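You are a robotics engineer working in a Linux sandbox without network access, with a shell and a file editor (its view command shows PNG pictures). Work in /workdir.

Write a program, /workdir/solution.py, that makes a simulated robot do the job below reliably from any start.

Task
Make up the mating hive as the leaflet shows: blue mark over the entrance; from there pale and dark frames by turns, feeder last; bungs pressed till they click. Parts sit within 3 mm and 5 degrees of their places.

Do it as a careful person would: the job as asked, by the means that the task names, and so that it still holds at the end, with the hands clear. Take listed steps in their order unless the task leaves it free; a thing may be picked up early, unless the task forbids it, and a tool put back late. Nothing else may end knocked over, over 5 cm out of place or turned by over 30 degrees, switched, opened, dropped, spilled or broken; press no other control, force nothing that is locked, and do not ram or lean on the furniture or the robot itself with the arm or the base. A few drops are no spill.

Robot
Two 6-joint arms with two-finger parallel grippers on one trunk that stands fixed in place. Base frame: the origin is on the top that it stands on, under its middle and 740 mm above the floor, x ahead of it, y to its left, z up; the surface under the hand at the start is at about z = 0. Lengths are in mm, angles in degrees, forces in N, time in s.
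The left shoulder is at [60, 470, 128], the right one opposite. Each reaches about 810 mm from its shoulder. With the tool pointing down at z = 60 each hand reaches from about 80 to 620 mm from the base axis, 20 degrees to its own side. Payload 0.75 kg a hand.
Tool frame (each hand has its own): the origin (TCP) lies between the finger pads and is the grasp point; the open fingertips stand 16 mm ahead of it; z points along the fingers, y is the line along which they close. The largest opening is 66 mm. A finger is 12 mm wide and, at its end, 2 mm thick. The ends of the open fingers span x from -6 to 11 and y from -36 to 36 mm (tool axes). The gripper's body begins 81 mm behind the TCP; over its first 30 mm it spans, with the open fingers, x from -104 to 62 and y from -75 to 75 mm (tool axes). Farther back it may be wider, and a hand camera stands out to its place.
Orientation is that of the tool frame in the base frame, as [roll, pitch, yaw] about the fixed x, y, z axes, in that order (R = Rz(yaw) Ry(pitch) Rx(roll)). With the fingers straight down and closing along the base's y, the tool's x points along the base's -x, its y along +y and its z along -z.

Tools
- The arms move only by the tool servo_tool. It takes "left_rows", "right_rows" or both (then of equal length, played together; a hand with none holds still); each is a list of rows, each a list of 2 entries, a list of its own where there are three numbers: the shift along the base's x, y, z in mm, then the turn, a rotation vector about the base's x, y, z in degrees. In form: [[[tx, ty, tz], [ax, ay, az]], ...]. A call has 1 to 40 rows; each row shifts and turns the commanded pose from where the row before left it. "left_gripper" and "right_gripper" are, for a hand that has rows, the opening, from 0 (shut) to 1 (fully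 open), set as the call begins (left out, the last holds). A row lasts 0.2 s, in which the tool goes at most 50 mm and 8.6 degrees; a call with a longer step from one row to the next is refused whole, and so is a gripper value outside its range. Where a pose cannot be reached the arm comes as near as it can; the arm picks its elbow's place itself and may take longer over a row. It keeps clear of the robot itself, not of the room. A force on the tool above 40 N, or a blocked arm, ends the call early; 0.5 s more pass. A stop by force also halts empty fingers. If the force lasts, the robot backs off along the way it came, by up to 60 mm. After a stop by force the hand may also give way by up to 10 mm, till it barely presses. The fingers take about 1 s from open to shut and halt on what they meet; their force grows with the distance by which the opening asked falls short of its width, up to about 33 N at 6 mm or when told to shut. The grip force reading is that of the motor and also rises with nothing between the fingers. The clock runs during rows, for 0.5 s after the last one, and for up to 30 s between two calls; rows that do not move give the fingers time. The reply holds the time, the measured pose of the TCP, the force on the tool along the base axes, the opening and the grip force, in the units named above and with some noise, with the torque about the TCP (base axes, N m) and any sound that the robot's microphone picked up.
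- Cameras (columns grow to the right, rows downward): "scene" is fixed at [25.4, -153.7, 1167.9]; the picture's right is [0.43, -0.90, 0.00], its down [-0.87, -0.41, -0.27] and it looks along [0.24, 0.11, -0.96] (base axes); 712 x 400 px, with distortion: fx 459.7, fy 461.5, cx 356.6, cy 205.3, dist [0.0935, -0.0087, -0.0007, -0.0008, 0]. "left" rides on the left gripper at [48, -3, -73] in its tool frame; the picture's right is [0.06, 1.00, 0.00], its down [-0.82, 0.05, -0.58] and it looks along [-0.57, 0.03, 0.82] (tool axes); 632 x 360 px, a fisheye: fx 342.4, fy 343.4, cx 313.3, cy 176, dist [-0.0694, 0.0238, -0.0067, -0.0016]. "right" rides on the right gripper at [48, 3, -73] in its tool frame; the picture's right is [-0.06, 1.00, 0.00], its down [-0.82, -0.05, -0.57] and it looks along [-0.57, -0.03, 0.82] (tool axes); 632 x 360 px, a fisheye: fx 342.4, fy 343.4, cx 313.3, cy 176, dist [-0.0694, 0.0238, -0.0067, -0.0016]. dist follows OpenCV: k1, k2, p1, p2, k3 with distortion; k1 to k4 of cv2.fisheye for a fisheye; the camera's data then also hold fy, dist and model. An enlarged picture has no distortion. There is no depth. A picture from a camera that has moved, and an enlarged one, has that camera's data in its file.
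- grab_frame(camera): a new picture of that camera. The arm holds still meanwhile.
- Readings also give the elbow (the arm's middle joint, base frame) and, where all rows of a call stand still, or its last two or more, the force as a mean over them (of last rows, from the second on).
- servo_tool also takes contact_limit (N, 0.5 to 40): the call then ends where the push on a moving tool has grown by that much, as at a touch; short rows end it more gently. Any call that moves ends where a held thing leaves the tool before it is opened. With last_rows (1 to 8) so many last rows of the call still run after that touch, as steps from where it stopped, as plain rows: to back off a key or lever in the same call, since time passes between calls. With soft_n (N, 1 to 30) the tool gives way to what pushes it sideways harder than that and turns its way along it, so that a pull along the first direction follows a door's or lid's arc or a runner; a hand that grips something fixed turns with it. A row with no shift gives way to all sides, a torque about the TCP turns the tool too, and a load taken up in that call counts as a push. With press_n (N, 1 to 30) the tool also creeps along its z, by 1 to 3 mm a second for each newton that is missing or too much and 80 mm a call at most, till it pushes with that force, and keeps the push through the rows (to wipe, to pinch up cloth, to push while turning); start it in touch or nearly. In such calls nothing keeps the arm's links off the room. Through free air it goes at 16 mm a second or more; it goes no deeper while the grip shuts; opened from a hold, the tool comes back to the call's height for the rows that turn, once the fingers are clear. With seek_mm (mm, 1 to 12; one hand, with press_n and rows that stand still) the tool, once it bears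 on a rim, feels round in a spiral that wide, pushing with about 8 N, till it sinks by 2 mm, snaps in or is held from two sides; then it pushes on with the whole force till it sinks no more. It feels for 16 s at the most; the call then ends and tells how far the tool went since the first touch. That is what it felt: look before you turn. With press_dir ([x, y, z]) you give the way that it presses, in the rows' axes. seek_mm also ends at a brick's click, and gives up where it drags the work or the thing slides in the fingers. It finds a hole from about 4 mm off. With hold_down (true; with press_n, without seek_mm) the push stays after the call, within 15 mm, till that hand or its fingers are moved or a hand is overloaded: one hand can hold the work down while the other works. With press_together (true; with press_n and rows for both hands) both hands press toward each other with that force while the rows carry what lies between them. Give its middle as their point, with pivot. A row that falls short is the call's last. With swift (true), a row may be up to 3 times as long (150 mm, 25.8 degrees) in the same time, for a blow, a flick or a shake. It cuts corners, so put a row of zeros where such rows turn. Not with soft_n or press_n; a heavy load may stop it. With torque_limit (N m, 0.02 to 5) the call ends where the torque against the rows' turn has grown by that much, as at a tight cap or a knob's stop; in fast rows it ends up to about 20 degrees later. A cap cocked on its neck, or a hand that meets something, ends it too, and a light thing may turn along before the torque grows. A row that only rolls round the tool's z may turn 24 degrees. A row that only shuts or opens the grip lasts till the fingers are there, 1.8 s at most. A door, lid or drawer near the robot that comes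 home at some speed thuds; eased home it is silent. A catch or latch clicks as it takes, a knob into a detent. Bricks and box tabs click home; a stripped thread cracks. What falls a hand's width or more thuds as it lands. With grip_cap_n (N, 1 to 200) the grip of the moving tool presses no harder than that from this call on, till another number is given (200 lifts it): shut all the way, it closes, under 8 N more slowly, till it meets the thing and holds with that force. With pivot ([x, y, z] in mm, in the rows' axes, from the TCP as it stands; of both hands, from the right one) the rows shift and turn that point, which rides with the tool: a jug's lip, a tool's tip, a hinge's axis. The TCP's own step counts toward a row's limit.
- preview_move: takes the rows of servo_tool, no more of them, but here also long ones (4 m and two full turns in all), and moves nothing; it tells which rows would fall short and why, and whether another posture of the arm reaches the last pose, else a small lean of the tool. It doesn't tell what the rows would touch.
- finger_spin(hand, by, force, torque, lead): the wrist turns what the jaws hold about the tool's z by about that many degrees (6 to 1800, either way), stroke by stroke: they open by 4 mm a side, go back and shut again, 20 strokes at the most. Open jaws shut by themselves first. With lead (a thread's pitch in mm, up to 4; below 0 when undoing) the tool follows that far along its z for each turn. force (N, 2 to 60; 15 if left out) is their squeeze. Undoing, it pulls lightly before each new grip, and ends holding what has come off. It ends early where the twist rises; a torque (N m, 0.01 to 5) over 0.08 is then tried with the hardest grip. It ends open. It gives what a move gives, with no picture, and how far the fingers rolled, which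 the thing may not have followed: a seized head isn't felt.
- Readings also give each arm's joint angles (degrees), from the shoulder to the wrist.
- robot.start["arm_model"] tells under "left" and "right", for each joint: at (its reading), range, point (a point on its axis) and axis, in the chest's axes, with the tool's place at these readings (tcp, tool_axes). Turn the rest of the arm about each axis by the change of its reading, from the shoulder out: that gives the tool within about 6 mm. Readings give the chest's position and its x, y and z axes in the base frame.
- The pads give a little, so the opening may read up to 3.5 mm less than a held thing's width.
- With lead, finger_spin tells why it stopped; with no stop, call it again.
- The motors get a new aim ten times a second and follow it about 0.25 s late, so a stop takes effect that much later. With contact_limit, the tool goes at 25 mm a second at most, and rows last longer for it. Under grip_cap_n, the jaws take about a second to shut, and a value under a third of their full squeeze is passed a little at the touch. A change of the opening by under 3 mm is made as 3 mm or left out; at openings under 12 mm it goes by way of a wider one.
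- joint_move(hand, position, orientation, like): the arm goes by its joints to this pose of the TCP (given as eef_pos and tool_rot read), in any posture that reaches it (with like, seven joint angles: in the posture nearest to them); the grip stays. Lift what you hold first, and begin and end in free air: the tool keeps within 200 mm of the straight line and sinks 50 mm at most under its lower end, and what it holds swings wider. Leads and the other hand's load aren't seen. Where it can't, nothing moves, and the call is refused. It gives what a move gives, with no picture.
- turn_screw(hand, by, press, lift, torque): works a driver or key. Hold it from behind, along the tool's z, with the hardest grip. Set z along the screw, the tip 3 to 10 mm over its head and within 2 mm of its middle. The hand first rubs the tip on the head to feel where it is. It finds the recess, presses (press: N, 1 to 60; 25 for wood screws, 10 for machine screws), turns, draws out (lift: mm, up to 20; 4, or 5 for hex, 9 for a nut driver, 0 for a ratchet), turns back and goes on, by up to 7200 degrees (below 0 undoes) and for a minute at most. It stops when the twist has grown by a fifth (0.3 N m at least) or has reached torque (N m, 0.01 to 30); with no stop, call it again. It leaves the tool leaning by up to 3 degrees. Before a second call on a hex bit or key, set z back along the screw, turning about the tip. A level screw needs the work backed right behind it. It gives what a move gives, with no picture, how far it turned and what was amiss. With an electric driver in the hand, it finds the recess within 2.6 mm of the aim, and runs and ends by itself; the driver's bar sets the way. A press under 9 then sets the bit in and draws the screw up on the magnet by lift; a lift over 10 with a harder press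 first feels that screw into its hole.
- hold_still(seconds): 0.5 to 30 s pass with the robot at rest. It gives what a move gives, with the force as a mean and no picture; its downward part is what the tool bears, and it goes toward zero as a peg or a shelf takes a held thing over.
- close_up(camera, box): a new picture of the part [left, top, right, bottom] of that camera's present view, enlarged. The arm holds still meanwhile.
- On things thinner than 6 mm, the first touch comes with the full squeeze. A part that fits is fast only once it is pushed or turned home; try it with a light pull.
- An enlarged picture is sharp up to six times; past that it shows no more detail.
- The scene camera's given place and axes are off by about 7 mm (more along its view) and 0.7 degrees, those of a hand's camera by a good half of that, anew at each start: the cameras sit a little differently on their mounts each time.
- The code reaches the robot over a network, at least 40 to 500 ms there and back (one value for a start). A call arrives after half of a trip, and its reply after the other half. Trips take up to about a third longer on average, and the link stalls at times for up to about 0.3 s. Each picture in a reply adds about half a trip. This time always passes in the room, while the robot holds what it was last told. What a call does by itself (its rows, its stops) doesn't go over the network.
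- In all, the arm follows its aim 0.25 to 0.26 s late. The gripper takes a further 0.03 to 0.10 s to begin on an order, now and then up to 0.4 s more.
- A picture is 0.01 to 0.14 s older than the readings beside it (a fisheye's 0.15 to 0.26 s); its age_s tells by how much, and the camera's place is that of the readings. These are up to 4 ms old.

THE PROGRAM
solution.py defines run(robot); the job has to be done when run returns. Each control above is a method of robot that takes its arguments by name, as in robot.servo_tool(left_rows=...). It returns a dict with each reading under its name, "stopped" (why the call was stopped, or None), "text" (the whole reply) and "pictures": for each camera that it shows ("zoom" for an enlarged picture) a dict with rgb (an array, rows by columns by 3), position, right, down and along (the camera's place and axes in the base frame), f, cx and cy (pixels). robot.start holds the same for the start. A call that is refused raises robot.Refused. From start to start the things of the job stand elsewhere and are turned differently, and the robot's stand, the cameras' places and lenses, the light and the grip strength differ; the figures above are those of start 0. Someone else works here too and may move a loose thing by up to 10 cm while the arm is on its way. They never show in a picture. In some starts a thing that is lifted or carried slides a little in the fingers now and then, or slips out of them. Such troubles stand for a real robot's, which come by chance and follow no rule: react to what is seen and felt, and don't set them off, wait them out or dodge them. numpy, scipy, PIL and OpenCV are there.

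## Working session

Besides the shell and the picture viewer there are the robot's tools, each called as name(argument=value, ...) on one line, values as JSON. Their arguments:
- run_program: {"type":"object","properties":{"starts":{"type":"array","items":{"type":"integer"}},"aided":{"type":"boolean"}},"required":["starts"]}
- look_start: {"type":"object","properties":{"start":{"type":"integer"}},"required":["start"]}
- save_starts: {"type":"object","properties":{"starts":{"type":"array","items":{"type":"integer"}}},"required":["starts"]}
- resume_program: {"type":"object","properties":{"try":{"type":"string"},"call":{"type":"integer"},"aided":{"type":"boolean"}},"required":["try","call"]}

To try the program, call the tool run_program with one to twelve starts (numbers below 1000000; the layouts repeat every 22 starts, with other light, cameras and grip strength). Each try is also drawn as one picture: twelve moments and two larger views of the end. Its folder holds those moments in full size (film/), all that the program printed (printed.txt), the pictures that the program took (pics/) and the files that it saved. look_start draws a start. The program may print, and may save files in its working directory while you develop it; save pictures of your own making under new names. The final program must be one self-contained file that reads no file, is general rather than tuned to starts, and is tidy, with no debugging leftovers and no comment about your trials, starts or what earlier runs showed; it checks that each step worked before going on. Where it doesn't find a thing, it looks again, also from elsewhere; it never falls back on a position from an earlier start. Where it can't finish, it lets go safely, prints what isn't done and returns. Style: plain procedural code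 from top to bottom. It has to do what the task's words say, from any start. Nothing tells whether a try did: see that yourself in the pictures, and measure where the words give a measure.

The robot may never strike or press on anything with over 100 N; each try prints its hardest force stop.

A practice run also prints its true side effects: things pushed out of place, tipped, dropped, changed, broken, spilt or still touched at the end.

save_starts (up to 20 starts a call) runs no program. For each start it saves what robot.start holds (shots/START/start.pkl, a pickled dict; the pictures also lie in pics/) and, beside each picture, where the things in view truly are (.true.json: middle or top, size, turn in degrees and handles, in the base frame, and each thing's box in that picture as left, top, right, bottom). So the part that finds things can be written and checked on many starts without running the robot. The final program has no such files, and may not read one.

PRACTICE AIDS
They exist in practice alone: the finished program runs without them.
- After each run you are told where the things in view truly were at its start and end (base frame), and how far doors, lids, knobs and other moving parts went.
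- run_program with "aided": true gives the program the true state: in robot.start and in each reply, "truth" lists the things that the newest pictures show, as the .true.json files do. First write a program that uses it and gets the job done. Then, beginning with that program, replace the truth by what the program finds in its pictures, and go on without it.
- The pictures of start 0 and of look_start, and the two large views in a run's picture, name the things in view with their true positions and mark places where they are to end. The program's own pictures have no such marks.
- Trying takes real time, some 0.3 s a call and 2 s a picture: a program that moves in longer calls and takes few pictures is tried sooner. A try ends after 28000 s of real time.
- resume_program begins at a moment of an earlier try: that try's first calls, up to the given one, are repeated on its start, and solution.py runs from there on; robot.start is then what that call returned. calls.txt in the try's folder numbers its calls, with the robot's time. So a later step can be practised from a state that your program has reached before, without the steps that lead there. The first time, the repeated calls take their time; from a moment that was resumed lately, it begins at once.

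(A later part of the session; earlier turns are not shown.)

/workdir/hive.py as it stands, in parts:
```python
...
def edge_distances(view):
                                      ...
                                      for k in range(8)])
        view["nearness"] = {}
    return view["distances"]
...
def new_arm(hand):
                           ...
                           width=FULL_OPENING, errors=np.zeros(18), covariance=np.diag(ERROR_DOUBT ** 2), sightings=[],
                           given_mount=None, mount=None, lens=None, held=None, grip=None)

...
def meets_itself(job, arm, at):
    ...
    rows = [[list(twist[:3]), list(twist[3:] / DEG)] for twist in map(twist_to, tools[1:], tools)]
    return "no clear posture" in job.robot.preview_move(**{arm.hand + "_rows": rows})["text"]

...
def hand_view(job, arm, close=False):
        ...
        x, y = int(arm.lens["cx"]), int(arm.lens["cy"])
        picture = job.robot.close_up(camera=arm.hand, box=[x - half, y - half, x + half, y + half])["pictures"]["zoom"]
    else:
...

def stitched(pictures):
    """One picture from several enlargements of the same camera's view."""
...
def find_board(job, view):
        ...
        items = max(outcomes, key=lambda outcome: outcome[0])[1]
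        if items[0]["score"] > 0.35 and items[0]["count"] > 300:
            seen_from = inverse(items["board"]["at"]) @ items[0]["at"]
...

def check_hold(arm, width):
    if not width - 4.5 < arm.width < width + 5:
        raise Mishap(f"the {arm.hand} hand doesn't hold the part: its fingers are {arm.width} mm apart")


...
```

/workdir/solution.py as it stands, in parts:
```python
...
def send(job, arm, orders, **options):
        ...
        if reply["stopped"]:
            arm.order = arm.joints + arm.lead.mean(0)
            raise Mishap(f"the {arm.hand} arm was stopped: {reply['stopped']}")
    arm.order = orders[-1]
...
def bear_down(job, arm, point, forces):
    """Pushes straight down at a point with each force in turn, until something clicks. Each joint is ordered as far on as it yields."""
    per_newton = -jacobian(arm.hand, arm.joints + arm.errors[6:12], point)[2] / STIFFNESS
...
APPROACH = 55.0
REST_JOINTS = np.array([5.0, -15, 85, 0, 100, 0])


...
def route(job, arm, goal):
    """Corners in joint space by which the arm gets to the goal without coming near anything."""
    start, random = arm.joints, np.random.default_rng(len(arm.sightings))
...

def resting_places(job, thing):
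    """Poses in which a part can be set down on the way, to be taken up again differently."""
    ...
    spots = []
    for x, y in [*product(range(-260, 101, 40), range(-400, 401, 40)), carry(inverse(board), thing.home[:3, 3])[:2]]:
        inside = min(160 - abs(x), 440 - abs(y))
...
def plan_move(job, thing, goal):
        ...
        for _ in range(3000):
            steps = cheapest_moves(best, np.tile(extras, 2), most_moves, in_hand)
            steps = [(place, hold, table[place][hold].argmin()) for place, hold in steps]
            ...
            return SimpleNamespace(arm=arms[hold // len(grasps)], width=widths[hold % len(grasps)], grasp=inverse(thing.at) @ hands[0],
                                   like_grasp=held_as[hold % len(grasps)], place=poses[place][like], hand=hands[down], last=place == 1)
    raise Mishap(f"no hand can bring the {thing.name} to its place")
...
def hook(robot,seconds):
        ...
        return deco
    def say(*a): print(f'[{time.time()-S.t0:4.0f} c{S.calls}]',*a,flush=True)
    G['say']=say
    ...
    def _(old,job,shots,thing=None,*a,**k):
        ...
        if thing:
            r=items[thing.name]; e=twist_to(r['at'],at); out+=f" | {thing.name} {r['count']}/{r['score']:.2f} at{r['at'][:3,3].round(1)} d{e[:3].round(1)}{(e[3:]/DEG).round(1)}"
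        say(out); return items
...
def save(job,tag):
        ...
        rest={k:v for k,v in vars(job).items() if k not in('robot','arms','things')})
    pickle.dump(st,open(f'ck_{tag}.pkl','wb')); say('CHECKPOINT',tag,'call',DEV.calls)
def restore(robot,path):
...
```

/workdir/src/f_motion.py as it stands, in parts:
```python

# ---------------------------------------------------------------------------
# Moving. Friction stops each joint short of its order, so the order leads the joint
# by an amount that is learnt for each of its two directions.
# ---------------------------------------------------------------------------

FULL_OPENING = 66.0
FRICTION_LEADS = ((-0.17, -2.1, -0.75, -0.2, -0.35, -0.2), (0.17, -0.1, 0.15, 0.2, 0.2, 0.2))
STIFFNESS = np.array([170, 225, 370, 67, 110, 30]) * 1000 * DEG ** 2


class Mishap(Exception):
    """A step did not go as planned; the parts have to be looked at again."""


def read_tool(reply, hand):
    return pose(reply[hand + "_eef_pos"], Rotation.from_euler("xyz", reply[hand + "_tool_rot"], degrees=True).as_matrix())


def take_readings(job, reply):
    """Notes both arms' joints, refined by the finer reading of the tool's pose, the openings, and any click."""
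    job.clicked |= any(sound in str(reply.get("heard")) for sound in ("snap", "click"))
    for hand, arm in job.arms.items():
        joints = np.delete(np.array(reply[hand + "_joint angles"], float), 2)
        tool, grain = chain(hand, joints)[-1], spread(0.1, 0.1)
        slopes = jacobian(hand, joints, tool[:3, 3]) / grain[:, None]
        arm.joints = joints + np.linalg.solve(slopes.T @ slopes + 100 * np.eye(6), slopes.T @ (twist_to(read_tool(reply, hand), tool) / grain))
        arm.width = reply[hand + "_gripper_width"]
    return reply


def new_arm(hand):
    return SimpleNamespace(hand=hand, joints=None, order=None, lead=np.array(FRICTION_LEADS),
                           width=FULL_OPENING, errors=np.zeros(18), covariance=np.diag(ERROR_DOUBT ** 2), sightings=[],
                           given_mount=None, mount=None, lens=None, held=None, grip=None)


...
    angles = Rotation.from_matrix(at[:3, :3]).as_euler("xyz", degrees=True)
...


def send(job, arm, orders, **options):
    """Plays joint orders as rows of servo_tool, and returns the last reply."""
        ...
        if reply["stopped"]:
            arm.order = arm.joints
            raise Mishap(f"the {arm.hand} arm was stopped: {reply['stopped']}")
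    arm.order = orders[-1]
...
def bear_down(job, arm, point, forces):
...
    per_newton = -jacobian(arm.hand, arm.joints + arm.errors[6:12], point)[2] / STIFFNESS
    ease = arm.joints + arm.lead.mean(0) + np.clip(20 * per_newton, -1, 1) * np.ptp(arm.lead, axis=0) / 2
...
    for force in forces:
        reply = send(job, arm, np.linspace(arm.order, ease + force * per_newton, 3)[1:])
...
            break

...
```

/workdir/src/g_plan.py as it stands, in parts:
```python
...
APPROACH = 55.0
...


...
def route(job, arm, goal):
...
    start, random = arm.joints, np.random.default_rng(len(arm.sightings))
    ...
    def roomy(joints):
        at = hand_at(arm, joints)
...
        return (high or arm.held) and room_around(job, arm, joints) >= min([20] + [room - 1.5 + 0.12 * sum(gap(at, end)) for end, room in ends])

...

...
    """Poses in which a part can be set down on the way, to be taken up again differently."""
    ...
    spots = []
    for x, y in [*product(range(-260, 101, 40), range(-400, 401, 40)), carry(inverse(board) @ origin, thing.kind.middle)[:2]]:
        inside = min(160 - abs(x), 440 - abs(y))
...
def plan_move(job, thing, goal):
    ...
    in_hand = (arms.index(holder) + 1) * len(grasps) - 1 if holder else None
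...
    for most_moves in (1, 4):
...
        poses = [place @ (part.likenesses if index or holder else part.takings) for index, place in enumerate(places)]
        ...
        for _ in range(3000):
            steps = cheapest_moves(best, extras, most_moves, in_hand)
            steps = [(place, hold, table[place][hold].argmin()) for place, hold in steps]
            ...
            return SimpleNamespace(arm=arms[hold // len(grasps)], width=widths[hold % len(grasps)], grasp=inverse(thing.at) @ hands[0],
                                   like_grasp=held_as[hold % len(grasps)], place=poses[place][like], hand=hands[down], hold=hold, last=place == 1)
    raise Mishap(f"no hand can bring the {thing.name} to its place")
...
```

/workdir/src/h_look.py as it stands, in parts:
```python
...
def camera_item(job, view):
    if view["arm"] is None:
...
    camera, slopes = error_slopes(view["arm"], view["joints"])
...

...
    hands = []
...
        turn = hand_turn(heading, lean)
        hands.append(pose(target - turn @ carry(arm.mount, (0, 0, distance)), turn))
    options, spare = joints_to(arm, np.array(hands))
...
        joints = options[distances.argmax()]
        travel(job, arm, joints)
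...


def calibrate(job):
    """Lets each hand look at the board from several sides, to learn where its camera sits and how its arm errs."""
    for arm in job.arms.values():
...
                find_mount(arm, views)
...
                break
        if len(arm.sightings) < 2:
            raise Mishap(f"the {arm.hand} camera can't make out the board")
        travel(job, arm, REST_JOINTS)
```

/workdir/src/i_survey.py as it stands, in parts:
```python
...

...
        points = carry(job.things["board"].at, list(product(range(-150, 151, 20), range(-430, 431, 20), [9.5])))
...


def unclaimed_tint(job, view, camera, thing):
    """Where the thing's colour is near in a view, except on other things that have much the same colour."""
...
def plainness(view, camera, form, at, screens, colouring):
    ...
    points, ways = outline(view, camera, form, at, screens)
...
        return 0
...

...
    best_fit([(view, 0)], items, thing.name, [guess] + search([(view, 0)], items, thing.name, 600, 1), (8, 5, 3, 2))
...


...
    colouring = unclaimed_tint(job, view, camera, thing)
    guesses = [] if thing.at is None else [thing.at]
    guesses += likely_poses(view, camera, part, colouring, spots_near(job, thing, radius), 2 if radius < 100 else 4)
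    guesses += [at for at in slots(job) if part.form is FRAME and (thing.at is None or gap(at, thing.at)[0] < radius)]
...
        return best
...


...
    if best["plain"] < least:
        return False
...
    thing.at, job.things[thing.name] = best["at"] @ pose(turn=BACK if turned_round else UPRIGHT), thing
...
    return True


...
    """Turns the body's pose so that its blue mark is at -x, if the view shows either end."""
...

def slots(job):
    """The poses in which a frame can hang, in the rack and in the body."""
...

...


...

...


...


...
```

View /workdir/v/a.png

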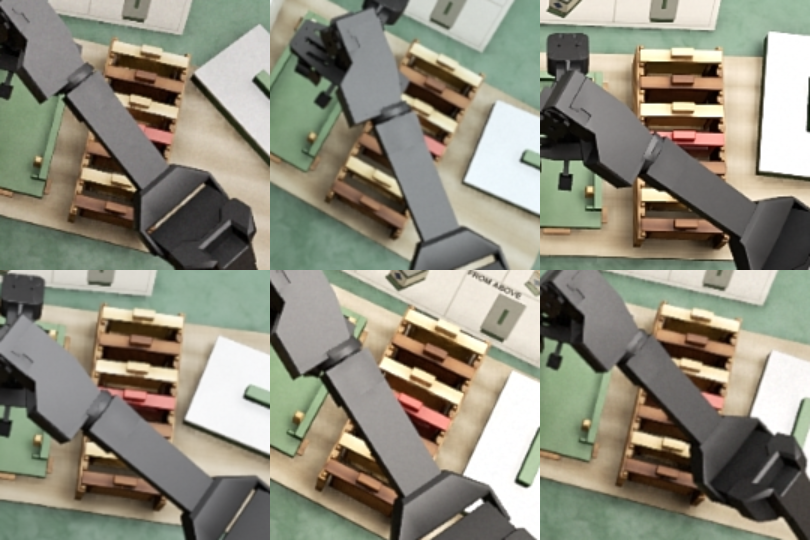

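```bash
cd /workdir && cat > ed.py <<'EOF'
def sub(path,old,new,count=1):
    path='/workdir/src/'+path if '/' not in path else path
    s=open(path).read(); assert old in s,(path,old[:60]); open(path,'w').write(s.replace(old,new,count))
def cut(path,start,end,new):
    path='/workdir/src/'+path if '/' not in path else path
    s=open(path).read(); a=s.index(start); b=s.index(end,a+1) if end else len(s); open(path,'w').write(s[:a]+new+s[b:])
EOF
python3 - <<'EOF'
from ed import *
# ---- motion
sub('f_motion.py','''            arm.order = arm.joints + arm.lead.mean(0)
            raise''','''            arm.order = arm.joints
            raise''')
cut('f_motion.py','def sync_order','def send','''def sync_order(job, arm):
    """Gives the arm a known order where it stands, which rows alone can't do."""
    order = arm.joints + np.mean(FRICTION_LEADS, 0)
    at = chain(arm.hand, order)[-1]
    angles = Rotation.from_matrix(at[:3, :3]).as_euler("xyz", degrees=True)
    take_readings(job, job.robot.joint_move(hand=arm.hand, position=list(at[:3, 3]), orientation=list(angles), like=list(np.insert(order, 2, 0))))
    arm.order, arm.lead = order, np.array(FRICTION_LEADS)


''')
sub('f_motion.py','''    """Pushes straight down at a point with each force in turn, until something clicks. Each joint is ordered as far on as it yields."""''',
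'''    """Pushes straight down at a point with each force in turn, to just past a click. Each joint is ordered as far on as it yields."""''')
sub('f_motion.py','''    for force in forces:
        reply = send(job, arm, np.linspace(arm.order, ease + force * per_newton, 3)[1:])
        if job.clicked or reply[arm.hand + "_force"][2] > 34:
            break''','''    since_click = 0
    for force in forces:
        reply = send(job, arm, np.linspace(arm.order, ease + force * per_newton, 3)[1:])
        since_click += job.clicked
        if since_click > 1 or reply[arm.hand + "_force"][2] > 34:
            break''')
# ---- plan
sub('g_plan.py','''REST_JOINTS = np.array([5.0, -15, 85, 0, 100, 0])
''','''CRUISING_HEIGHT = 140.0
REST_JOINTS, PARKED_JOINTS = np.array([[5.0, -15, 85, 0, 100, 0], [-35, -15, 85, 0, 100, 0]])
''')
sub('g_plan.py','''    """Corners in joint space by which the arm gets to the goal without coming near anything."""''','''    """Corners in joint space by which the arm gets to the goal without coming near anything. An empty hand keeps above all loose things."""''')
sub('g_plan.py','''        at = hand_at(arm, joints)
        return room_around(job, arm, joints) >= min(''','''        at = hand_at(arm, joints)
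        high = at[2, 3] >= min([CRUISING_HEIGHT] + [end[2, 3] - 10 + 0.5 * np.linalg.norm((at - end)[:2, 3]) for end, _ in ends])
        return (high or arm.held) and room_around(job, arm, joints) >= min(''')
sub('g_plan.py','def resting_places(job, thing):','def resting_places(job, thing, origin):')
sub('g_plan.py','carry(inverse(board), thing.home[:3, 3])[:2]','carry(inverse(board) @ origin, thing.kind.middle)[:2]')
sub('g_plan.py','''    for most_moves in (1, 4):
        places = [thing.home if holder else thing.at, goal] + (resting_places(job, thing) if most_moves > 1 else [])''','''    origin = thing.home if holder else thing.at
    extras = np.tile(extras, 2) + 4 * np.array([thing.setbacks.count(hold) for hold in range(2 * len(grasps))])
    for most_moves in (1, 4):
        places = [origin, goal] + (resting_places(job, thing, origin) if most_moves > 1 else [])''')
sub('g_plan.py','cheapest_moves(best, np.tile(extras, 2), most_moves, in_hand)','cheapest_moves(best, extras, most_moves, in_hand)')
sub('g_plan.py','place=poses[place][like], hand=hands[down], last=place == 1)','place=poses[place][like], hand=hands[down], hold=hold, last=place == 1)')
# ---- look
sub('h_look.py','''        return item(job.scene_camera, doubt_of(job.scene_camera, 1, 0.1))''','''        return item(job.scene_camera, doubt_of(job.scene_camera, 2, 0.2))''')
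cut('h_look.py','def calibrate',None,'''def views_of(job, arm, targets, count):
    """New views of these places from a hand's camera, in postures as unlike as can be."""
    hands = []
    for target, heading, lean, distance in product(targets, range(0, 360, 20), (-35, -20, -5, 10), (260, 320, 380)):
        turn = hand_turn(heading, lean)
        hands.append(pose(target - turn @ carry(arm.mount, (0, 0, distance)), turn))
    options, spare = joints_to(arm, np.array(hands))
    options = options[(spare > 15) & (np.abs(options[:, 5]) < 130) & (np.array(hands)[:, 2, 3] > CRUISING_HEIGHT + 20)]
    options = np.array([joints for joints in options if room_around(job, arm, joints, 55) > 50]).reshape(-1, 6)
    distances = -np.abs(options - REST_JOINTS).sum(1)
    for number in range(min(count, len(options))):
        joints = options[distances.argmax()]
        travel(job, arm, joints)
        yield hand_view(job, arm)
        distances = np.minimum(distances if number else np.inf, np.linalg.norm((options - joints) * (2, 2, 2, 1, 1, 0.4), axis=1))


def calibrate(job):
    """Lets each hand look at the board from several sides, to learn where its camera sits and how its arm errs."""
    for arm in job.arms.values():
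        views = [arm.lens]
        for view in views_of(job, arm, carry(job.things["board"].at, [(-30, -80, 30), (-30, 0, 30)]), 9):
            views.append(view)
            if len(views) < 4:
                find_mount(arm, views)
            examine(job, [view], job.things["floor"], (1, 1, 0.2), (0.1, 0.1, 0.5))
            if len(arm.sightings) == 5:
                break
        if len(arm.sightings) < 2:
            raise Mishap(f"the {arm.hand} camera can't make out the board")
        travel(job, arm, REST_JOINTS)
''')
# ---- survey
cut('i_survey.py','def balance(','def unclaimed_tint','''def camera_of(job, view):
    """The pose of a view's camera, found from the firm things. The view's colours are then balanced on the board's top."""
    if "camera" not in view:
        fitted = look(job, [view])[0]["at"]
        view["camera"] = camera_item(job, view)["at"] if view["arm"] else fitted
        points = carry(job.things["board"].at, list(product(range(-150, 151, 20), range(-430, 431, 20), [9.5])))
        pixels, shown = in_sight(view, view["camera"], points, known(job))
        source = view["arm"].hand if view["arm"] else "scene"
        if shown.sum() > 40:
            job.balances[source] = (BOARD_COLOUR / np.maximum(np.median(sample(view["rgb"], pixels[shown]), 0), 40)).astype(np.float32)
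        view["balance"] = job.balances.get(source, view["balance"])
    return view["camera"]


''')
sub('i_survey.py','''    if len(points) < 0.2 * len(form["points"]):''','''    if len(points) < 0.15 * len(form["points"]):''')
cut('i_survey.py','def locate(','def slots(','''def fit_resting(job, view, thing, guess, colouring):
    """Fits a thing to a view, from a guess. The result also tells how plain it is; less so where it is small or was once seen in error."""
    camera, form, tilt = view["camera"], thing.form, 20 if thing.form["drums"] else 4
    items = {0: item(camera), **{name: item(other.at, None, other.form, False) for name, other in job.things.items()}}
    items[thing.name] = result = item(guess, doubt_of(guess, (5, 5, 3), (tilt, tilt, 3), pose(carry(guess, thing.kind.middle))), form)
    best_fit([(view, 0)], items, thing.name, [guess] + search([(view, 0)], items, thing.name, 600, 1), (8, 5, 3, 2))
    screens, middle = known(job, but=[thing.name]), carry(result["at"], thing.kind.middle)
    plain = plainness(view, camera, form, result["at"], screens, colouring) * (apart([(form, result["at"])], screens + [(TABLE, np.eye(4))], 0) > -10)
    plain /= max(1, np.linalg.norm(middle - camera[:3, 3]) / view["f"]) ** 0.6
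    return dict(result, plain=plain * 0.6 ** sum(np.linalg.norm(middle - place) < 20 for place in thing.false_places))


def plainest(job, view, thing, radius):
    """The best fit of a resting thing to a view, within the radius of where it was."""
    camera, part = camera_of(job, view), thing.kind
    colouring = unclaimed_tint(job, view, camera, thing)
    guesses = [] if thing.at is None else [thing.at]
    guesses += likely_poses(view, camera, part, colouring, spots_near(job, thing, radius), 2 if radius < 100 else 4)
    guesses += [at for at in slots(job) if part.form is FRAME and (thing.at is None or gap(at, thing.at)[0] < radius)]
    best = max((fit_resting(job, view, thing, guess, colouring) for guess in guesses), key=lambda result: result["plain"], default={"plain": 0})
    if best["plain"] < 0.1:
        return best
    results = [best] + [fit_resting(job, view, thing, option, colouring) for option in other_ways_up(part, best["at"])[1:]]
    return max(results, key=lambda result: (result["score"] - 0.22) * result["count"] * (result["plain"] > 0.5 * best["plain"]))


def locate(job, view, thing, radius, least):
    """Enters a thing among the known ones if a view shows it at least that plainly."""
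    best = plainest(job, view, thing, radius)
    if best["plain"] < least:
        return False
    turned_round = thing.form is BODY and thing.at is not None and gap(best["at"], thing.at)[1] > 90
    thing.at, job.things[thing.name] = best["at"] @ pose(turn=BACK if turned_round else UPRIGHT), thing
    if thing.form is BODY:
        read_mark(job, view, thing)
    return True


def read_mark(job, view, body):
    """Turns the body's pose so that its blue mark is at -x, if the view shows either end."""
    camera, patch = camera_of(job, view), np.array(list(product([-104], (-8, 0, 8), (46, 52, 58))))
    ends = [body.at, body.at @ pose(turn=BACK)]
    for end, other_end in (ends, ends[::-1]):
        pixels, shown = in_sight(view, camera, carry(end, patch), known(job))
        if shown.all() and unit(carry(inverse(end), camera[:3, 3]) - patch[4])[0] < -0.15:
            colour = np.median(sample(view["rgb"] * view["balance"], pixels), 0)
            blue, white = colour[2] > 1.3 * colour[0] + 5, colour[2] < 1.1 * colour[0] and colour.sum() > 280
            if blue or (white and not job.mark_seen):
                body.at, job.mark_seen = end if blue else other_end, True


''')
cut('i_survey.py','def new_thing(','def find_board','''def new_thing(name, part, colour):
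    return SimpleNamespace(name=name, kind=KINDS.get(part), form=KINDS[part].form if part else BOARD, colour=colour,
                           at=None, home=None, firm=False, false_places=[], setbacks=[])


''')
sub('i_survey.py','''                     0: item(given, doubt_of(given, (10, 10, 10), (0.8, 0.8, 2), at))}
''','''                     0: item(given, doubt_of(given, (10, 10, 10), (0.8, 0.8, 2), at)),
                     **{("frame", x): item(at @ pose((x, RACK_Y, 12.5)), None, FRAME) for x in RACK_SLOTS}}
''')
cut('i_survey.py','def read_rack',None,'''def read_rack(job, view):
    """Tells the frames in the rack apart, if the view shows them all: the feeder is the reddest, and the pale ones are the brightest."""
    camera, hung = camera_of(job, view), slots(job)[:len(RACK_SLOTS)]
    bar = [(0, y, 70) for y in (-45, -35, -25, 25, 35, 45)] + [(0, y, 85.5) for y in (-8, 0, 8)]
    sights = [in_sight(view, camera, carry(at, bar), [(FRAME, other) for other in hung]) for at in hung]
    if min(shown.sum() for _, shown in sights) < 5:
        return
    red, green, blue = np.log([np.median(sample(view["rgb"] * view["balance"], pixels[shown]), 0) + 1 for pixels, shown in sights]).T
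    redness = red - 2 * green + blue
    darkest_first = [slot for slot in np.argsort(green) if slot != redness.argmax()]
    steps = np.diff(green[darkest_first])
    if np.diff(np.sort(redness))[-1] > 0.06 and steps.argmax() == 2 and steps[2] > 0.1 and (red - blue).min() > 0:
        frames = [thing for thing in job.parts.values() if thing.form is FRAME]
        for thing, slot in zip(frames, [redness.argmax(), *sorted(darkest_first[:3]), *sorted(darkest_first[3:])]):
            thing.at, job.things[thing.name] = hung[slot], thing


def missing(job, things):
    return [thing for thing in things if thing.name not in job.things or (thing.form is BODY and not job.mark_seen)]


def search_view(job, view, things, least):
    """Looks for things in a view. The big ones come first, and of those the plainest, lest one be taken for another."""
    frames = [thing for thing in job.parts.values() if thing.form is FRAME]
    if all(frame.at is None for frame in frames):
        read_rack(job, view)
    waiting = [thing for thing in missing(job, things) if thing.form is not FRAME or thing.at is not None or least < 0.3]
    big = [thing for thing in waiting if np.ptp(thing.form["corners"], axis=0).max() > 150]
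    ranks = {thing.name: -plainest(job, view, thing, np.inf)["plain"] for thing in big if len(big) > 1}
    for thing in sorted(waiting, key=lambda thing: ranks.get(thing.name, 1)):
        locate(job, view, thing, np.inf, least)


def lookouts(job, things):
    """New views of the work area: from the scene camera, from the hands of where the things last were, and from the hands all round."""
    for arm in job.arms.values():
        travel(job, arm, PARKED_JOINTS)
    yield scene_view(job)
    for arm, thing in product(job.arms.values(), things):
        if thing.at is not None and missing(job, [thing]):
            yield from views_of(job, arm, [carry(thing.at, thing.kind.middle)], 3)
            travel(job, arm, PARKED_JOINTS)
    for arm in job.arms.values():
        for heading in (0, 25, 50, 75):
            travel(job, arm, np.array([heading, -20.0, 75, 0, 110, 0]))
            yield hand_view(job, arm)
        travel(job, arm, REST_JOINTS)
    yield scene_view(job)


def seek(job, things):
    """Looks from ever other places until all these things are found."""
    for least in (0.3, 0.2):
        for view in lookouts(job, things) if missing(job, things) else ():
            search_view(job, view, things, least)
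            if not missing(job, things):
                return
    if missing(job, things):
        raise Mishap("can't find the " + ", ".join(thing.name for thing in missing(job, things)))
''')
# ---- work
cut('j_work.py','def take(','def lower(','''def approach(job, thing, move):
    """Brings the hand near the part and finds it there anew. Returns False if the move has to be planned again."""
    arm, planned = move.arm, thing.at
    travel(job, arm, joints_to(arm, backed(planned @ move.grasp))[0])
    view = hand_view(job, arm)
    if not (locate(job, view, thing, 25, 0.18) or locate(job, view, thing, 150, 0.3)):
        thing.false_places.append(carry(planned, thing.kind.middle))
        del job.things[thing.name]
        return False
    thing.at = min(thing.at @ thing.kind.likenesses, key=lambda at: gap(at, planned)[1])
    if thing.form["drums"]:
        swing = Rotation.align_vectors([thing.at[:3, 2]], [planned[:3, 2]])[0].as_matrix()
        thing.at[:3, :3] = swing @ planned[:3, :3]
    shift, turn = gap(thing.at @ move.grasp, planned @ move.grasp)
    return shift < 8 and turn < 6


def take(job, thing, move):
    """Grips the part and lifts it."""
    arm, goal = move.arm, thing.at @ move.grasp
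    set_opening(job, arm, opening_for(move.width))
    glide(job, arm, backed(goal, 22), 16)
    settle(job, arm, backed(goal, 22), within=(1.5, 1.5, 3))
    glide(job, arm, goal, 8)
    settle(job, arm, goal, within=(1, 1, 1))
    set_opening(job, arm, 0)
    check_hold(arm, move.width)
    slip = inverse(hand_at(arm)) @ goal
    arm.held, arm.grip, thing.home = thing, pose(slip[:3, 3] * (1, 0, 1)) @ inverse(move.like_grasp), thing.at
    glide(job, arm, shifted(hand_at(arm), (0, 0, thing.kind.lift)), 12)
    check_hold(arm, move.width)


''')
cut('j_work.py','def put(','def press_home','''def put(job, move, watcher):
    """Carries the held part to its place, lines it up by sight, lowers it and lets go. Where it catches, it is tried a little aside."""
    arm, thing, width = move.arm, move.arm.held, move.arm.width
    part, low = thing.kind, thing.kind.mouth + 6
    travel(job, arm, joints_to(arm, shifted(move.hand, (0, 0, part.lift)))[0])
    if part.lift > low + 24:
        line_up(job, move, watcher, width, (0, 0, part.lift), (2, 2, 4))
    for aside in ((0, 0), (0, 0), (0, 0.8), (0, -0.8), (1, 0), (-1, 0)):
        glide(job, arm, shifted(move.place @ inverse(arm.grip), (*aside, low)), 14)
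        line_up(job, move, watcher, width, (*aside, low - 1), (0.5, 0.5, 3))
        proud = lower(job, arm, shifted(move.place @ inverse(arm.grip), (*aside, 0)), low - 1)
        if thing.form["drums"] and move.last and proud < 7:
            bear_down(job, arm, carry(hand_at(arm), FINGERTIP), (6, 10, 14))
        if proud < (7 if thing.form["drums"] else 2.5):
            return let_go(job, arm)
    raise Mishap(f"the {thing.name} doesn't go down into its place")


''')
sub('j_work.py','def lower(','''def line_up(job, move, watcher, width, offset, within):
    """Looks at the held part, and brings it to this offset from its place."""
    arm = move.arm
    check_hold(arm, width)
    examine_held(job, arm, watcher)
    settle(job, arm, shifted(move.place @ inverse(arm.grip), offset), carry(arm.grip, arm.held.kind.middle), within)


def lower(''')
open('src/k_job.py','w').write('''

# ---------------------------------------------------------------------------
# The job.
# ---------------------------------------------------------------------------

def begin(robot):
    job = SimpleNamespace(robot=robot, arms={hand: new_arm(hand) for hand in OTHER}, things={}, balances={}, clicked=False, mark_seen=False,
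                          parts={name: new_thing(name, *step[:2]) for name, step in STEPS.items()},
                          scene_lens=make_view(robot.start["pictures"]["scene"]))
    job.scene_camera = job.scene_lens["given"]
    take_readings(job, robot.start)
    for hand, arm in job.arms.items():
        view = make_view(robot.start["pictures"][hand])
        arm.given_mount, arm.order = inverse(read_tool(robot.start, hand)) @ view["given"], arm.joints + arm.lead.mean(0)
        find_mount(arm, [view])
    return job


def survey(job):
    """Finds the board and all parts, and calibrates the arms."""
    for arm in job.arms.values():
        travel(job, arm, PARKED_JOINTS)
        sync_order(job, arm)
    for heading in (-35, 5, 45):
        for arm in job.arms.values():
            travel(job, arm, np.r_[heading, PARKED_JOINTS[1:]])
        view = scene_view(job)
        if find_board(job, view):
            break
    else:
        raise Mishap("can't find the hive's floor")
    search_view(job, view, job.parts.values(), 0.3)
    calibrate(job)
    seek(job, list(job.parts.values()))


def place_of(job, thing):
    support, offset = STEPS[thing.name][2:]
    return job.things[support].at @ pose(offset)


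def in_place(job, thing, proud=0.0):
    """Whether a part is in its place, with a margin to what is allowed. A bung may stand proud by so much."""
    goal, middle = place_of(job, thing), pose(thing.kind.middle)
    if thing.form["drums"]:
        x, y, z = (inverse(goal) @ thing.at)[:3, 3]
        return np.hypot(x, y) < 2.5 and -3 < z < 2.3 + proud and thing.at[:3, 2] @ goal[:3, 2] > np.cos((8 + 2 * proud) * DEG)
    return any((np.array(gap(thing.at @ middle, goal @ like @ middle)) < (2.3, 3.5)).all() for like in thing.kind.likenesses)


def inspect(job, thing, arm, watcher):
    """Finds a part that a hand has just left. If it isn't there, it counts as lost."""
    views = [hand_view(job, arm)] + ([hand_view(job, watcher, close=True)] if watcher else [])
    if not (examine(job, views, thing, 2.5, 2.5) or locate(job, views[0], thing, 150, 0.25)):
        del job.things[thing.name]
    return thing.name in job.things


def advance(job, thing):
    """Moves a part once, to its place or to where it can be gripped better. Returns whether it is then seen to be in place."""
    seek(job, [thing])
    move = plan_move(job, thing, place_of(job, thing))
    arm, watcher = move.arm, post_watcher(job, thing, move)
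    if not arm.held and not approach(job, thing, move):
        return False
    thing.setbacks.append(move.hold)
    if not arm.held and not in_place(job, thing, proud=6):
        job.clicked = False
        take(job, thing, move)
    if arm.held:
        put(job, move, watcher)
    if not inspect(job, thing, arm, watcher):
        return False
    if thing.form["drums"] and in_place(job, thing, proud=6):
        press_home(job, arm, thing)
        return job.clicked or (inspect(job, thing, arm, watcher) and in_place(job, thing, proud=-1))
    return in_place(job, thing)


def recover(job):
    """After a mishap: a hand that has lost its part opens, and a hand that is low draws back."""
    take_readings(job, job.robot.hold_still(seconds=1))
    for arm in job.arms.values():
        if arm.held and arm.width < 2.5:
            job.things.pop(arm.held.name).at = hand_at(arm) @ arm.grip
            arm.held = None
        if room_around(job, arm, arm.joints) < 15:
            if not arm.held:
                set_opening(job, arm, opening_for(max(arm.width, 20)))
            glide(job, arm, shifted(hand_at(arm), (0, 0, arm.held.kind.lift)) if arm.held else backed(hand_at(arm), 40), free=False)


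def install(job, thing):
    """Brings one part to its place, whatever goes wrong on the way."""
    job.clicked, trouble = False, None
    for _ in range(14):
        try:
            if trouble:
                recover(job)
            trouble = None
            if advance(job, thing):
                thing.firm = thing.form is BODY or thing.form is COVER
                return
        except (Mishap, job.robot.Refused) as mishap:
            trouble = mishap
    raise Mishap(trouble or f"the {thing.name} doesn't come to sit in its place")


def run(robot):
    job, steps = begin(robot), list(STEPS)
    try:
        survey(job)
        while steps:
            install(job, job.parts[steps[0]])
            steps.pop(0)
    except (Mishap, robot.Refused) as mishap:
        print(f"Not done: {', '.join(steps)} ({mishap}).")
    for arm in job.arms.values():
        travel(job, arm, REST_JOINTS)
''')
EOF
python3 build.py && sed -i "s/mark_seen=False)/mark_seen=False,balances={})/; s/ok=locate(job,v,th)/ok=locate(job,v,th,np.inf,.3)/" t23.py && timeout 550 python3 t23.py 1 5 12 s0 s15 s6 s2 2>&1 | grep -E "board|Error|line|True" | cut -c1-100 | head -50
```

```text
1 board True 3 [ -4.4 -10.2   0. ] -1.0  rack dpdfpdp
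   inner cover     True 1 true 0.52 false 0.15 [-1.  1.  4.] 3 
   roof            True 1 true 0.79 false 0.16 [ 1. -1. -4.] 2 
   body            True 1 true 0.30 false 0.10 [ 2.  2. -5.] 4 True
   entrance block  True 2 true 0.44 false 0.31 [-2. -0.  1.] 3 
   red bung        True 0 true 0.78 false 0.00 [-2. -0.  0.] 2 
   yellow bung     True 1 true 0.68 false 0.00 [-1.  1.  1.] 1 
5 board True 2 [-15.8   2.    0. ] -0.8  rack dpdfpdp
   roof            True 1 true 0.66 false 0.33 [ 0. -1.  0.] 1 
   body            True 1 true 0.35 false 0.08 [-2.  3.  2.] 0 True
   entrance block  True 3 true 0.39 false 0.10 [-1.  1.  0.] 85 
   yellow bung     True 1 true 0.46 false 0.02 [-1.  3. -0.] 1 
12 board True 3 [-2.9 -6.5  0. ] -0.4  rack dpdfpdp
   inner cover     True 2 true 0.58 false 0.10 [0. 0. 3.] 3 
   roof            True 1 true 0.53 false 0.32 [ 1. -2. -1.] 1 
   entrance block  True 3 true 0.39 false 0.12 [-3.  4.  4.] 179 
   red bung        True 1 true 0.32 false 0.06 [-1.  1. -1.] 2 
s0 board True 2 [-28.9   5.4   0. ] 0.4  rack 
   inner cover     True 1 true 0.00 false 0.76 [39.  3. -1.] 1 
   roof            True 1 true 0.00 false 0.69 [43. -0. -3.] 1 
   body            True 1 true 0.00 false 0.57 [40.  1. -2.] 1 True
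   entrance block  True 3 true 0.00 false 0.57 [37. -0.  1.] 9 
   red bung        True 1 true 0.00 false 0.76 [39.  2. -0.] 159 
   yellow bung     True 1 true 0.00 false 0.79 [38.  4. -0.] 155 
s15 board True 3 [2.3 9.3 0. ] 0.5  rack 
   roof            True 1 true 0.76 false 0.52 [-1. -0.  0.] 1 
   body            True 2 true 0.57 false 0.22 [-2.  1.  0.] 1 True
   entrance block  True 5 true 0.63 false 0.19 [-1.  3. -8.] 9 
s6 board False 6 False False
s2 board True 4 [8.3 6.4 0. ] 0.2  rack 
   inner cover     True 2 true 0.61 false 0.21 [-1.  2. -0.] 3 
   roof            True 1 true 0.79 false 0.34 [-2.  0.  2.] 4 
   body            True 2 true 0.52 false 0.19 [-3.  0.  2.] 1 True
```

```bash
cd /workdir && ls runs/014_start0 | grep -v -E "^(ov|look)" | head -30; ls runs/014_start0/pics | head -12; ls runs/014_start0/pics | wc -l; du -sh runs/014_start0 runs/014_start0/pics runs; df -h . | tail -1; sed -n 1,6p runs/014_start0/calls.txt | cut -c1-200; grep -E "width" runs/014_start0/printed.txt | head -8
```

```text
calls.txt
ck_block.pkl
ck_body.pkl
ck_cal.pkl
ck_cover.pkl
ck_dark_frame_1.pkl
ck_dark_frame_2.pkl
ck_dark_frame_3.pkl
ck_feeder.pkl
ck_pale_frame_1.pkl
ck_pale_frame_2.pkl
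ck_pale_frame_3.pkl
film
film.png
leads.pkl
pics
printed.txt
solution.py
000_left.json
000_left.png
000_right.json
000_right.png
000_scene.json
000_scene.png
007_left.json
007_left.png
010_left.json
010_left.png
013_left.json
013_left.png
166
115M	runs/014_start0
451M	runs
/dev/vda        252G  2.2G   79G   3% /
1 1.1 s joint_move
2 2.2 s joint_move
3 4.5 s servo_tool
4 8.6 s servo_tool
5 12.7 s servo_tool
6 12.7 s grab_frame
[  83 c35]    width 10.8 of 12
[ 135 c60]    width 4.6 of 5
[ 190 c87]    width 31.0 of 31.6
[ 670 c330]    width 7.4 of 8
```

```bash
cd /workdir && python3 - <<'EOF'
from ed import *
sub('i_survey.py','''if items[0]["score"] > 0.35 and items[0]["count"] > 300:''','''if min(items[0]["score"], items["floor"]["score"]) > 0.35 and items["floor"]["count"] > 200:''')
sub('k_job.py','if arm.held and arm.width < 2.5:','if arm.held and arm.width < arm.held_width / 2:')
sub('f_motion.py','held=None, grip=None)','held=None, grip=None, held_width=None)')
cut('j_work.py','def check_hold','def approach','''def check_hold(arm, width):
    if not max(width - 4, width / 2) < arm.width < width + 5:
        raise Mishap(f"the {arm.hand} hand doesn't hold the part: its fingers are {arm.width} mm apart")


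''')
sub('j_work.py','''    arm.held, arm.grip, thing.home = thing, pose(slip[:3, 3] * (1, 0, 1)) @ inverse(move.like_grasp), thing.at
''','''    arm.held, arm.held_width, thing.home = thing, arm.width, thing.at
    arm.grip = pose(slip[:3, 3] * (1, 0, 1)) @ inverse(move.like_grasp)
''')
sub('j_work.py','def line_up(job, move, watcher, width, offset, within):','def line_up(job, move, watcher, offset, within):')
sub('j_work.py','''    check_hold(arm, width)
    examine_held''','''    check_hold(arm, arm.held_width)
    examine_held''')
sub('j_work.py','arm, thing, width = move.arm, move.arm.held, move.arm.width','arm, thing = move.arm, move.arm.held')
sub('j_work.py','watcher, width, (0, 0, part.lift)','watcher, (0, 0, part.lift)')
sub('j_work.py','watcher, width, (*aside','watcher, (*aside')
EOF
cat > devhook.py <<'EOF'
# practice only: logging hooks, appended to hive.py
def snap(job):
    import copy
    kn=lambda t:None if t.kind is None else next(k for k,v in KINDS.items() if v is t.kind)
    th=lambda t:dict({k:copy.deepcopy(v) for k,v in vars(t).items() if k not in('kind','form')},kind=kn(t))
    lens=lambda v:{a:b for a,b in v.items() if a not in('distances','nearness','gx','gy','rgb','screens','arm')}
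    return dict(things={n:th(t) for n,t in {**job.parts,**job.things}.items()},known=list(job.things),
        arms={h:{k:(v.name if k=='held' and v else lens(v) if k=='lens' else copy.deepcopy(v)) for k,v in vars(x).items()} for h,x in job.arms.items()},
        rest={k:(lens(v) if k=='scene_lens' else copy.deepcopy(v)) for k,v in vars(job).items() if k not in('robot','arms','things','parts')})
def unsnap(robot,st):
    job=SimpleNamespace(robot=robot,arms={},**st['rest']); T={}
    for n,t in st['things'].items():
        k=KINDS.get(t['kind']); T[n]=SimpleNamespace(**dict(vars(new_thing(n,None,None)),**dict(t,kind=k,form=k.form if k else BOARD)))
    job.parts={n:T[n] for n in STEPS}; job.things={n:T[n] for n in st['known']}
    for h,x in st['arms'].items():
        arm=job.arms[h]=SimpleNamespace(**dict(vars(new_arm(h)),**dict(x,held=T[x['held']] if x['held'] else None)))
        arm.lens=dict(arm.lens,screens=[(fingers(FULL_OPENING),inverse(arm.mount))])
        if 'rgb' not in arm.lens: arm.lens['rgb']=None
    return job
def restore(robot,path):
    import pickle
    st=pickle.load(open(path,'rb')); DEV.calls=st['calls']; return unsnap(robot,st)
def overlay(view,camera,things,focus):
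    im=np.clip(view['rgb'],0,255).astype(np.uint8)[...,::-1].copy()
    for n,(form,at,seen) in things.items():
        if seen:
            p,w=outline(view,camera,form,at,[(f,a) for m,(f,a,_) in things.items() if m!=n])
            if len(p):
                for q in traces(view,inverse(camera)@at,p,w)[0]: cv2.circle(im,tuple(np.round(q*16).astype(int)),11,(255,0,255) if n==focus else (255,160,0),-1,cv2.LINE_AA,4)
    return im
def hook(robot,seconds):
    import sys,time,pickle,traceback; sys.path.insert(0,'/workdir')
    import dev; dev.watchdog(seconds); G=globals(); S=SimpleNamespace(n=0,t0=time.time(),calls=0,push=0,w=0,notes=[],depth=0); G['DEV']=S
    log=open('log.txt','w')
    def wrap(name):
        def deco(f):
            old=G[name]; G[name]=lambda *a,**k:f(old,*a,**k)
        return deco
    def say(*a): print(f'[{time.time()-S.t0:4.0f} c{S.calls}]',*a,file=log,flush=True)
    G['say']=say
    for m in ('servo_tool','joint_move','grab_frame','close_up','preview_move','hold_still'):
        def count(m=m,old=getattr(robot,m)):
            def f(**k):
                try: r=old(**k)
                except robot.Refused as e: say('   REFUSED',m,str(e)[:200]); raise
                finally: S.calls+=1
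                S.last=r
                if r.get('heard'): say('   SOUND',r['heard'])
                if r.get('stopped'): say('   STOPPED',r['stopped'],'|',r['text'][:300].replace('\n',' '))
                return r
            return f
        setattr(robot,m,count())
    def dump(job,views,**more):
        S.n+=1
        pickle.dump(dict(snap(job),views=[dict({k:v for k,v in view.items() if k not in('rgb','gx','gy','distances','nearness','screens')},arm=view['arm'] and view['arm'].hand) for view in views],**more),open(f'st{S.n:03d}.pkl','wb'))
        return S.n
    @wrap('hand_view')
    def _(old,*a,**k):
        v=old(*a,**k); v['call']=S.calls; return v
    @wrap('scene_view')
    def _(old,job):
        v=old(job); v['call']=S.calls; return v
    @wrap('stitched')
    def _(old,pics):
        p=old(pics); cv2.imwrite(f'mosaic{S.calls}.png',np.clip(p['rgb'],0,255).astype(np.uint8)[...,::-1]); return p
    @wrap('look')
    def _(old,job,views,thing=None,doubt=None):
        before=[v['arm'] and hand_at(v['arm']) for v in views]; at=thing.at if thing else None
        n=dump(job,views,thing=thing and thing.name,doubt=doubt)
        items=old(job,views,thing,doubt); out=f'  look{n}'
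        for i,v in enumerate(views):
            if thing: cv2.imwrite(f'ov{n:03d}_{i}.jpg',overlay(v,items[i]['at'],{k:(t['form'],t['at'],t['seen']) for k,t in items.items() if t['form']},thing.name))
            out+=f" {v['arm'].hand[0] if v['arm'] else 's'}:{items[i]['count']}/{items[i]['score']:.2f}"
            if v['arm']: e=twist_to(hand_at(v['arm']),before[i]); out+=f" d{np.linalg.norm(e[:3]):.1f}/{np.linalg.norm(e[3:])/DEG:.1f}"
        if thing:
            r=items[thing.name]; e=twist_to(r['at'],at); out+=f" | {thing.name} {r['count']}/{r['score']:.2f} at{r['at'][:3,3].round(1)} d{e[:3].round(1)}{(e[3:]/DEG).round(1)}"
        say(out); return items
    @wrap('plainest')
    def _(old,*a):
        S.best=old(*a); return S.best
    @wrap('locate')
    def _(old,job,view,thing,radius,least):
        camera_of(job,view); at=thing.at; n=dump(job,[view],thing=thing.name,radius=radius,least=least); ok=old(job,view,thing,radius,least); b=S.best; out=''
        if 'at' in b:
            m=carry(b['at'],thing.kind.middle); out=f"{b['count']}/{b['score']:.2f} mid{m.round(1)} up{b['at'][2,:3].round(2)} yaw{yaw_of(b['at']):.0f}"+('' if at is None else f" d{(m-carry(at,thing.kind.middle)).round(1)}")
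            if view['arm']: cv2.imwrite(f'ov{n:03d}_0.jpg',overlay(view,view['camera'],{**{k:(t.form,t.at,t.firm) for k,t in job.things.items()},thing.name:(thing.form,b['at'],True)},thing.name))
        say(f"  locate{n}",view['arm'].hand[0] if view['arm'] else 's',thing.name,radius,ok,f"plain {b['plain']:.2f}",out,'mark' if thing.form is BODY and job.mark_seen else ''); return ok
    @wrap('find_board')
    def _(old,job,view):
        dump(job,[view]); ok=old(job,view); say('board',ok,ok and job.things['board'].at[:2,3].round(1),ok and round(yaw_of(job.things['board'].at),1)); return ok
    @wrap('read_rack')
    def _(old,job,view):
        old(job,view); say('rack',''.join(t.name[0] for t in sorted((t for t in job.things.values() if t.form is FRAME),key=lambda t:t.at[0,3])))
    @wrap('plan_move')
    def _(old,job,thing,goal):
        n=dump(job,[],thing=thing.name,goal=goal); m=old(job,thing,goal); z=m.hand[:3,2]; zt=(thing.at@m.grasp)[:3,2]
        say(f'PLAN{n}',thing.name,m.arm.hand,'held' if m.arm.held else '','w',m.width,'tip',carry(m.grasp,FINGERTIP).round(),f"lean {np.degrees(np.arccos(-zt[2])):.0f}>{np.degrees(np.arccos(-z[2])):.0f}@{np.degrees(np.arctan2(z[1],z[0])):.0f} cam{'under' if m.hand[2,0]<0 else 'top'}",'goal' if m.last else 'REST',m.place[:3,3].round(1)); return m
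    @wrap('settle')
    def _(old,job,arm,goal,point=FINGERTIP,within=(.6,.6,1.5),**k):
        c=S.calls; old(job,arm,goal,point,within,**k); e=carry(hand_at(arm),point)-carry(goal,point)
        if (np.abs(e)>within).any(): say('   unsettled',e.round(1),round(gap(hand_at(arm),goal)[1],1))
    @wrap('lower')
    def _(old,job,arm,goal,*a,**k):
        r=old(job,arm,goal,*a,**k); e=twist_to(hand_at(arm),goal); say('   lower',e[:3].round(1),(e[3:]/DEG).round(1),'F',S.last.get(arm.hand+'_force'),'w',arm.width); return r
    @wrap('check_hold')
    def _(old,arm,width):
        if abs(arm.width-S.w)>0.25: say('   width',arm.width,'of',width)
        S.w=arm.width; old(arm,width)
    @wrap('drive')
    def _(old,job,arm,path,pace=30.0,free=True,**k):
        r=old(job,arm,path,pace,free,**k)
        if np.abs(arm.joints-path[-1]).max()>3: say('   OFF',arm.hand,(arm.joints-path[-1]).round(1),r['text'][-200:].replace('\n',' '))
        return r
    @wrap('send')
    def _(old,job,arm,orders,**k):
        r=old(job,arm,orders,**k)
        if S.push: S.push.append(f"{np.round(r[arm.hand+'_force']).astype(int)}{twist_to(hand_at(arm),S.push[0])[:3].round(1)}")
        return r
    @wrap('bear_down')
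    def _(old,job,arm,point,forces):
        S.push=[hand_at(arm)] if len(forces)>1 else 0
        try: old(job,arm,point,forces)
        finally:
            if S.push: say('    push',*S.push[1:])
            S.push=0
    @wrap('advance')
    def _(old,job,thing):
        S.moves+=1
        try: return old(job,thing)
        except (Mishap,robot.Refused) as e:
            say('MISHAP',e,'@',[f.name for f in traceback.extract_tb(e.__traceback__) if f.name not in('_','<lambda>','f')]); S.notes.append(f'{thing.name}: {str(e)[:70]}'); raise
    def save(job,tag):
        pickle.dump(dict(snap(job),calls=S.calls),open(f"ck_{tag.replace(' ','_')}.pkl",'wb')); say('CHECKPOINT',tag,'call',S.calls)
    @wrap('install')
    def _(old,job,thing):
        save(job,thing.name); S.moves=0; old(job,thing)
        e=twist_to(thing.at,min(place_of(job,thing)@thing.kind.likenesses,key=lambda a:gap(a,thing.at)[1])); say('DONE',thing.name,S.moves,e[:3].round(1),(e[3:]/DEG).round(1))
        if S.moves>1: S.notes.append(f'{thing.name} x{S.moves}')
    return S
def resume(robot,path,first):
    job=restore(robot,path); steps=list(STEPS)
    for name in steps[steps.index(first):]: install(job,job.parts[name])
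    for arm in job.arms.values(): travel(job,arm,REST_JOINTS)
EOF
cat > x7.py <<'EOF'
real_run=run
def run(robot):
    import time
    S=hook(robot,1700)
    try: real_run(robot)
    finally: print('calls',S.calls,'secs',round(time.time()-S.t0),'; '.join(S.notes)[:600])
EOF
python3 build.py devhook.py x7.py && python3 -m pyflakes hive.py 2>/dev/null; cat fake.py | head -60
```

```text
# crude kinematic stand-in for dry runs: exact arms, the start's pictures, every grip succeeds
import pickle,runpy,sys,os,numpy as np
sys.path.insert(0,'/workdir')
from hive import *
from truth import truth
s=int(sys.argv[1]) if len(sys.argv)>1 else 0
class R:
    Refused=KeyError
    def __init__(r):
        r.start=pickle.load(open(f'/workdir/shots/{s}/start.pkl','rb')); r.start['truth']=list(truth(s).values())
        r.T={h:read_tool(r.start,h) for h in OTHER}; r.w={h:66. for h in OTHER}
    def reply(r):
        o={'stopped':None,'text':''}
        for h in OTHER:
            o[h+'_eef_pos']=r.T[h][:3,3]; o[h+'_tool_rot']=Rotation.from_matrix(r.T[h][:3,:3]).as_euler('xyz',degrees=True)
            o[h+'_joint angles']=np.insert(joints_for(h,r.T[h])[0],2,0); o[h+'_gripper_width']=r.w[h]; o[h+'_force']=[0,0,0]
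        return o
    def servo_tool(r,**k):
        for h in OTHER:
            for t,a in k.get(h+'_rows',[]): assert np.linalg.norm(t)<=50 and np.linalg.norm(a)<=8.6; r.T[h]=nudged(r.T[h],np.r_[t,np.array(a)*DEG])
            if h+'_gripper' in k: r.w[h]=k[h+'_gripper']*66 if k[h+'_gripper'] else r.w[h]-12
        return r.reply()
    def joint_move(r,hand,position,orientation,like=None): r.T[hand]=pose(position,Rotation.from_euler('xyz',orientation,degrees=True).as_matrix()); return r.reply()
    def preview_move(r,**k): return {'text':''}
    def hold_still(r,**k): return r.reply()
    def grab_frame(r,camera): return {'pictures':{camera:r.start['pictures'][camera]}}
    def close_up(r,camera,box): return {'pictures':{'zoom':r.start['pictures'][camera]}}
os.makedirs('/tmp/mock',exist_ok=True); os.chdir('/tmp/mock')
G={}; exec(compile(open('/workdir/solution.py').read(),'solution.py','exec'),G)
def look(job,shots,thing=None,doubt=None,starts=()):
    items={n:item(t.at,None,t.form,False) for n,t in job.things.items()}
    for _,h in shots:
        a=job.arms[h]; items[h]=item(hand_at(a)@a.mount); a.sightings.append(0)
    for t in items.values(): t['count']=100; t['score']=.6
    return items
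G['look']=look
G['run'](R())
```

```bash
cd /workdir && cat > undef.py <<'EOF'
import symtable,builtins,sys,ast
src=open(sys.argv[1]).read(); top=symtable.symtable(src,'x','exec'); G={s.get_name() for s in top.get_symbols() if s.is_assigned() or s.is_imported() or s.is_namespace()}|set(dir(builtins))
used=set()
def walk(t):
    for s in t.get_symbols():
        if s.is_referenced() and (s.is_global() or t is top):
            used.add(s.get_name())
            if s.get_name() not in G: print('undefined',s.get_name(),'in',t.get_name())
        if t is not top and s.is_local() and not s.is_referenced() and not s.get_name().startswith(('_','.')) and not any(s.get_name() in [x.get_name() for x in c.get_symbols()] for c in t.get_children()): print('unused local',s.get_name(),'in',t.get_name())
    for c in t.get_children(): walk(c)
walk(top); print('unused globals',sorted(G-set(dir(builtins))-used))
EOF
python3 undef.py hive.py
```

```text
unused local flip in mirrored
unused local slab in shape
unused local name in screens_for
unused local ridge in edge_distances
unused local turn in edge_distances
unused local width in pinches
unused local turn in pinches
unused local bite in pinches
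unused local cost in pinches
unused local turns in pinches
unused local share in drive
unused local but in known
unused local inward in raised
unused local rests in resting_places
unused local alike in plan_move
unused local camera in screen_arms
unused local turn in top_edges
unused local middle in other_ways_up
unused local size in other_ways_up
unused local job in slots
unused local camera in read_rack
unused local bar in read_rack
unused local job in missing
unused globals ['run', 'to_rays']
```

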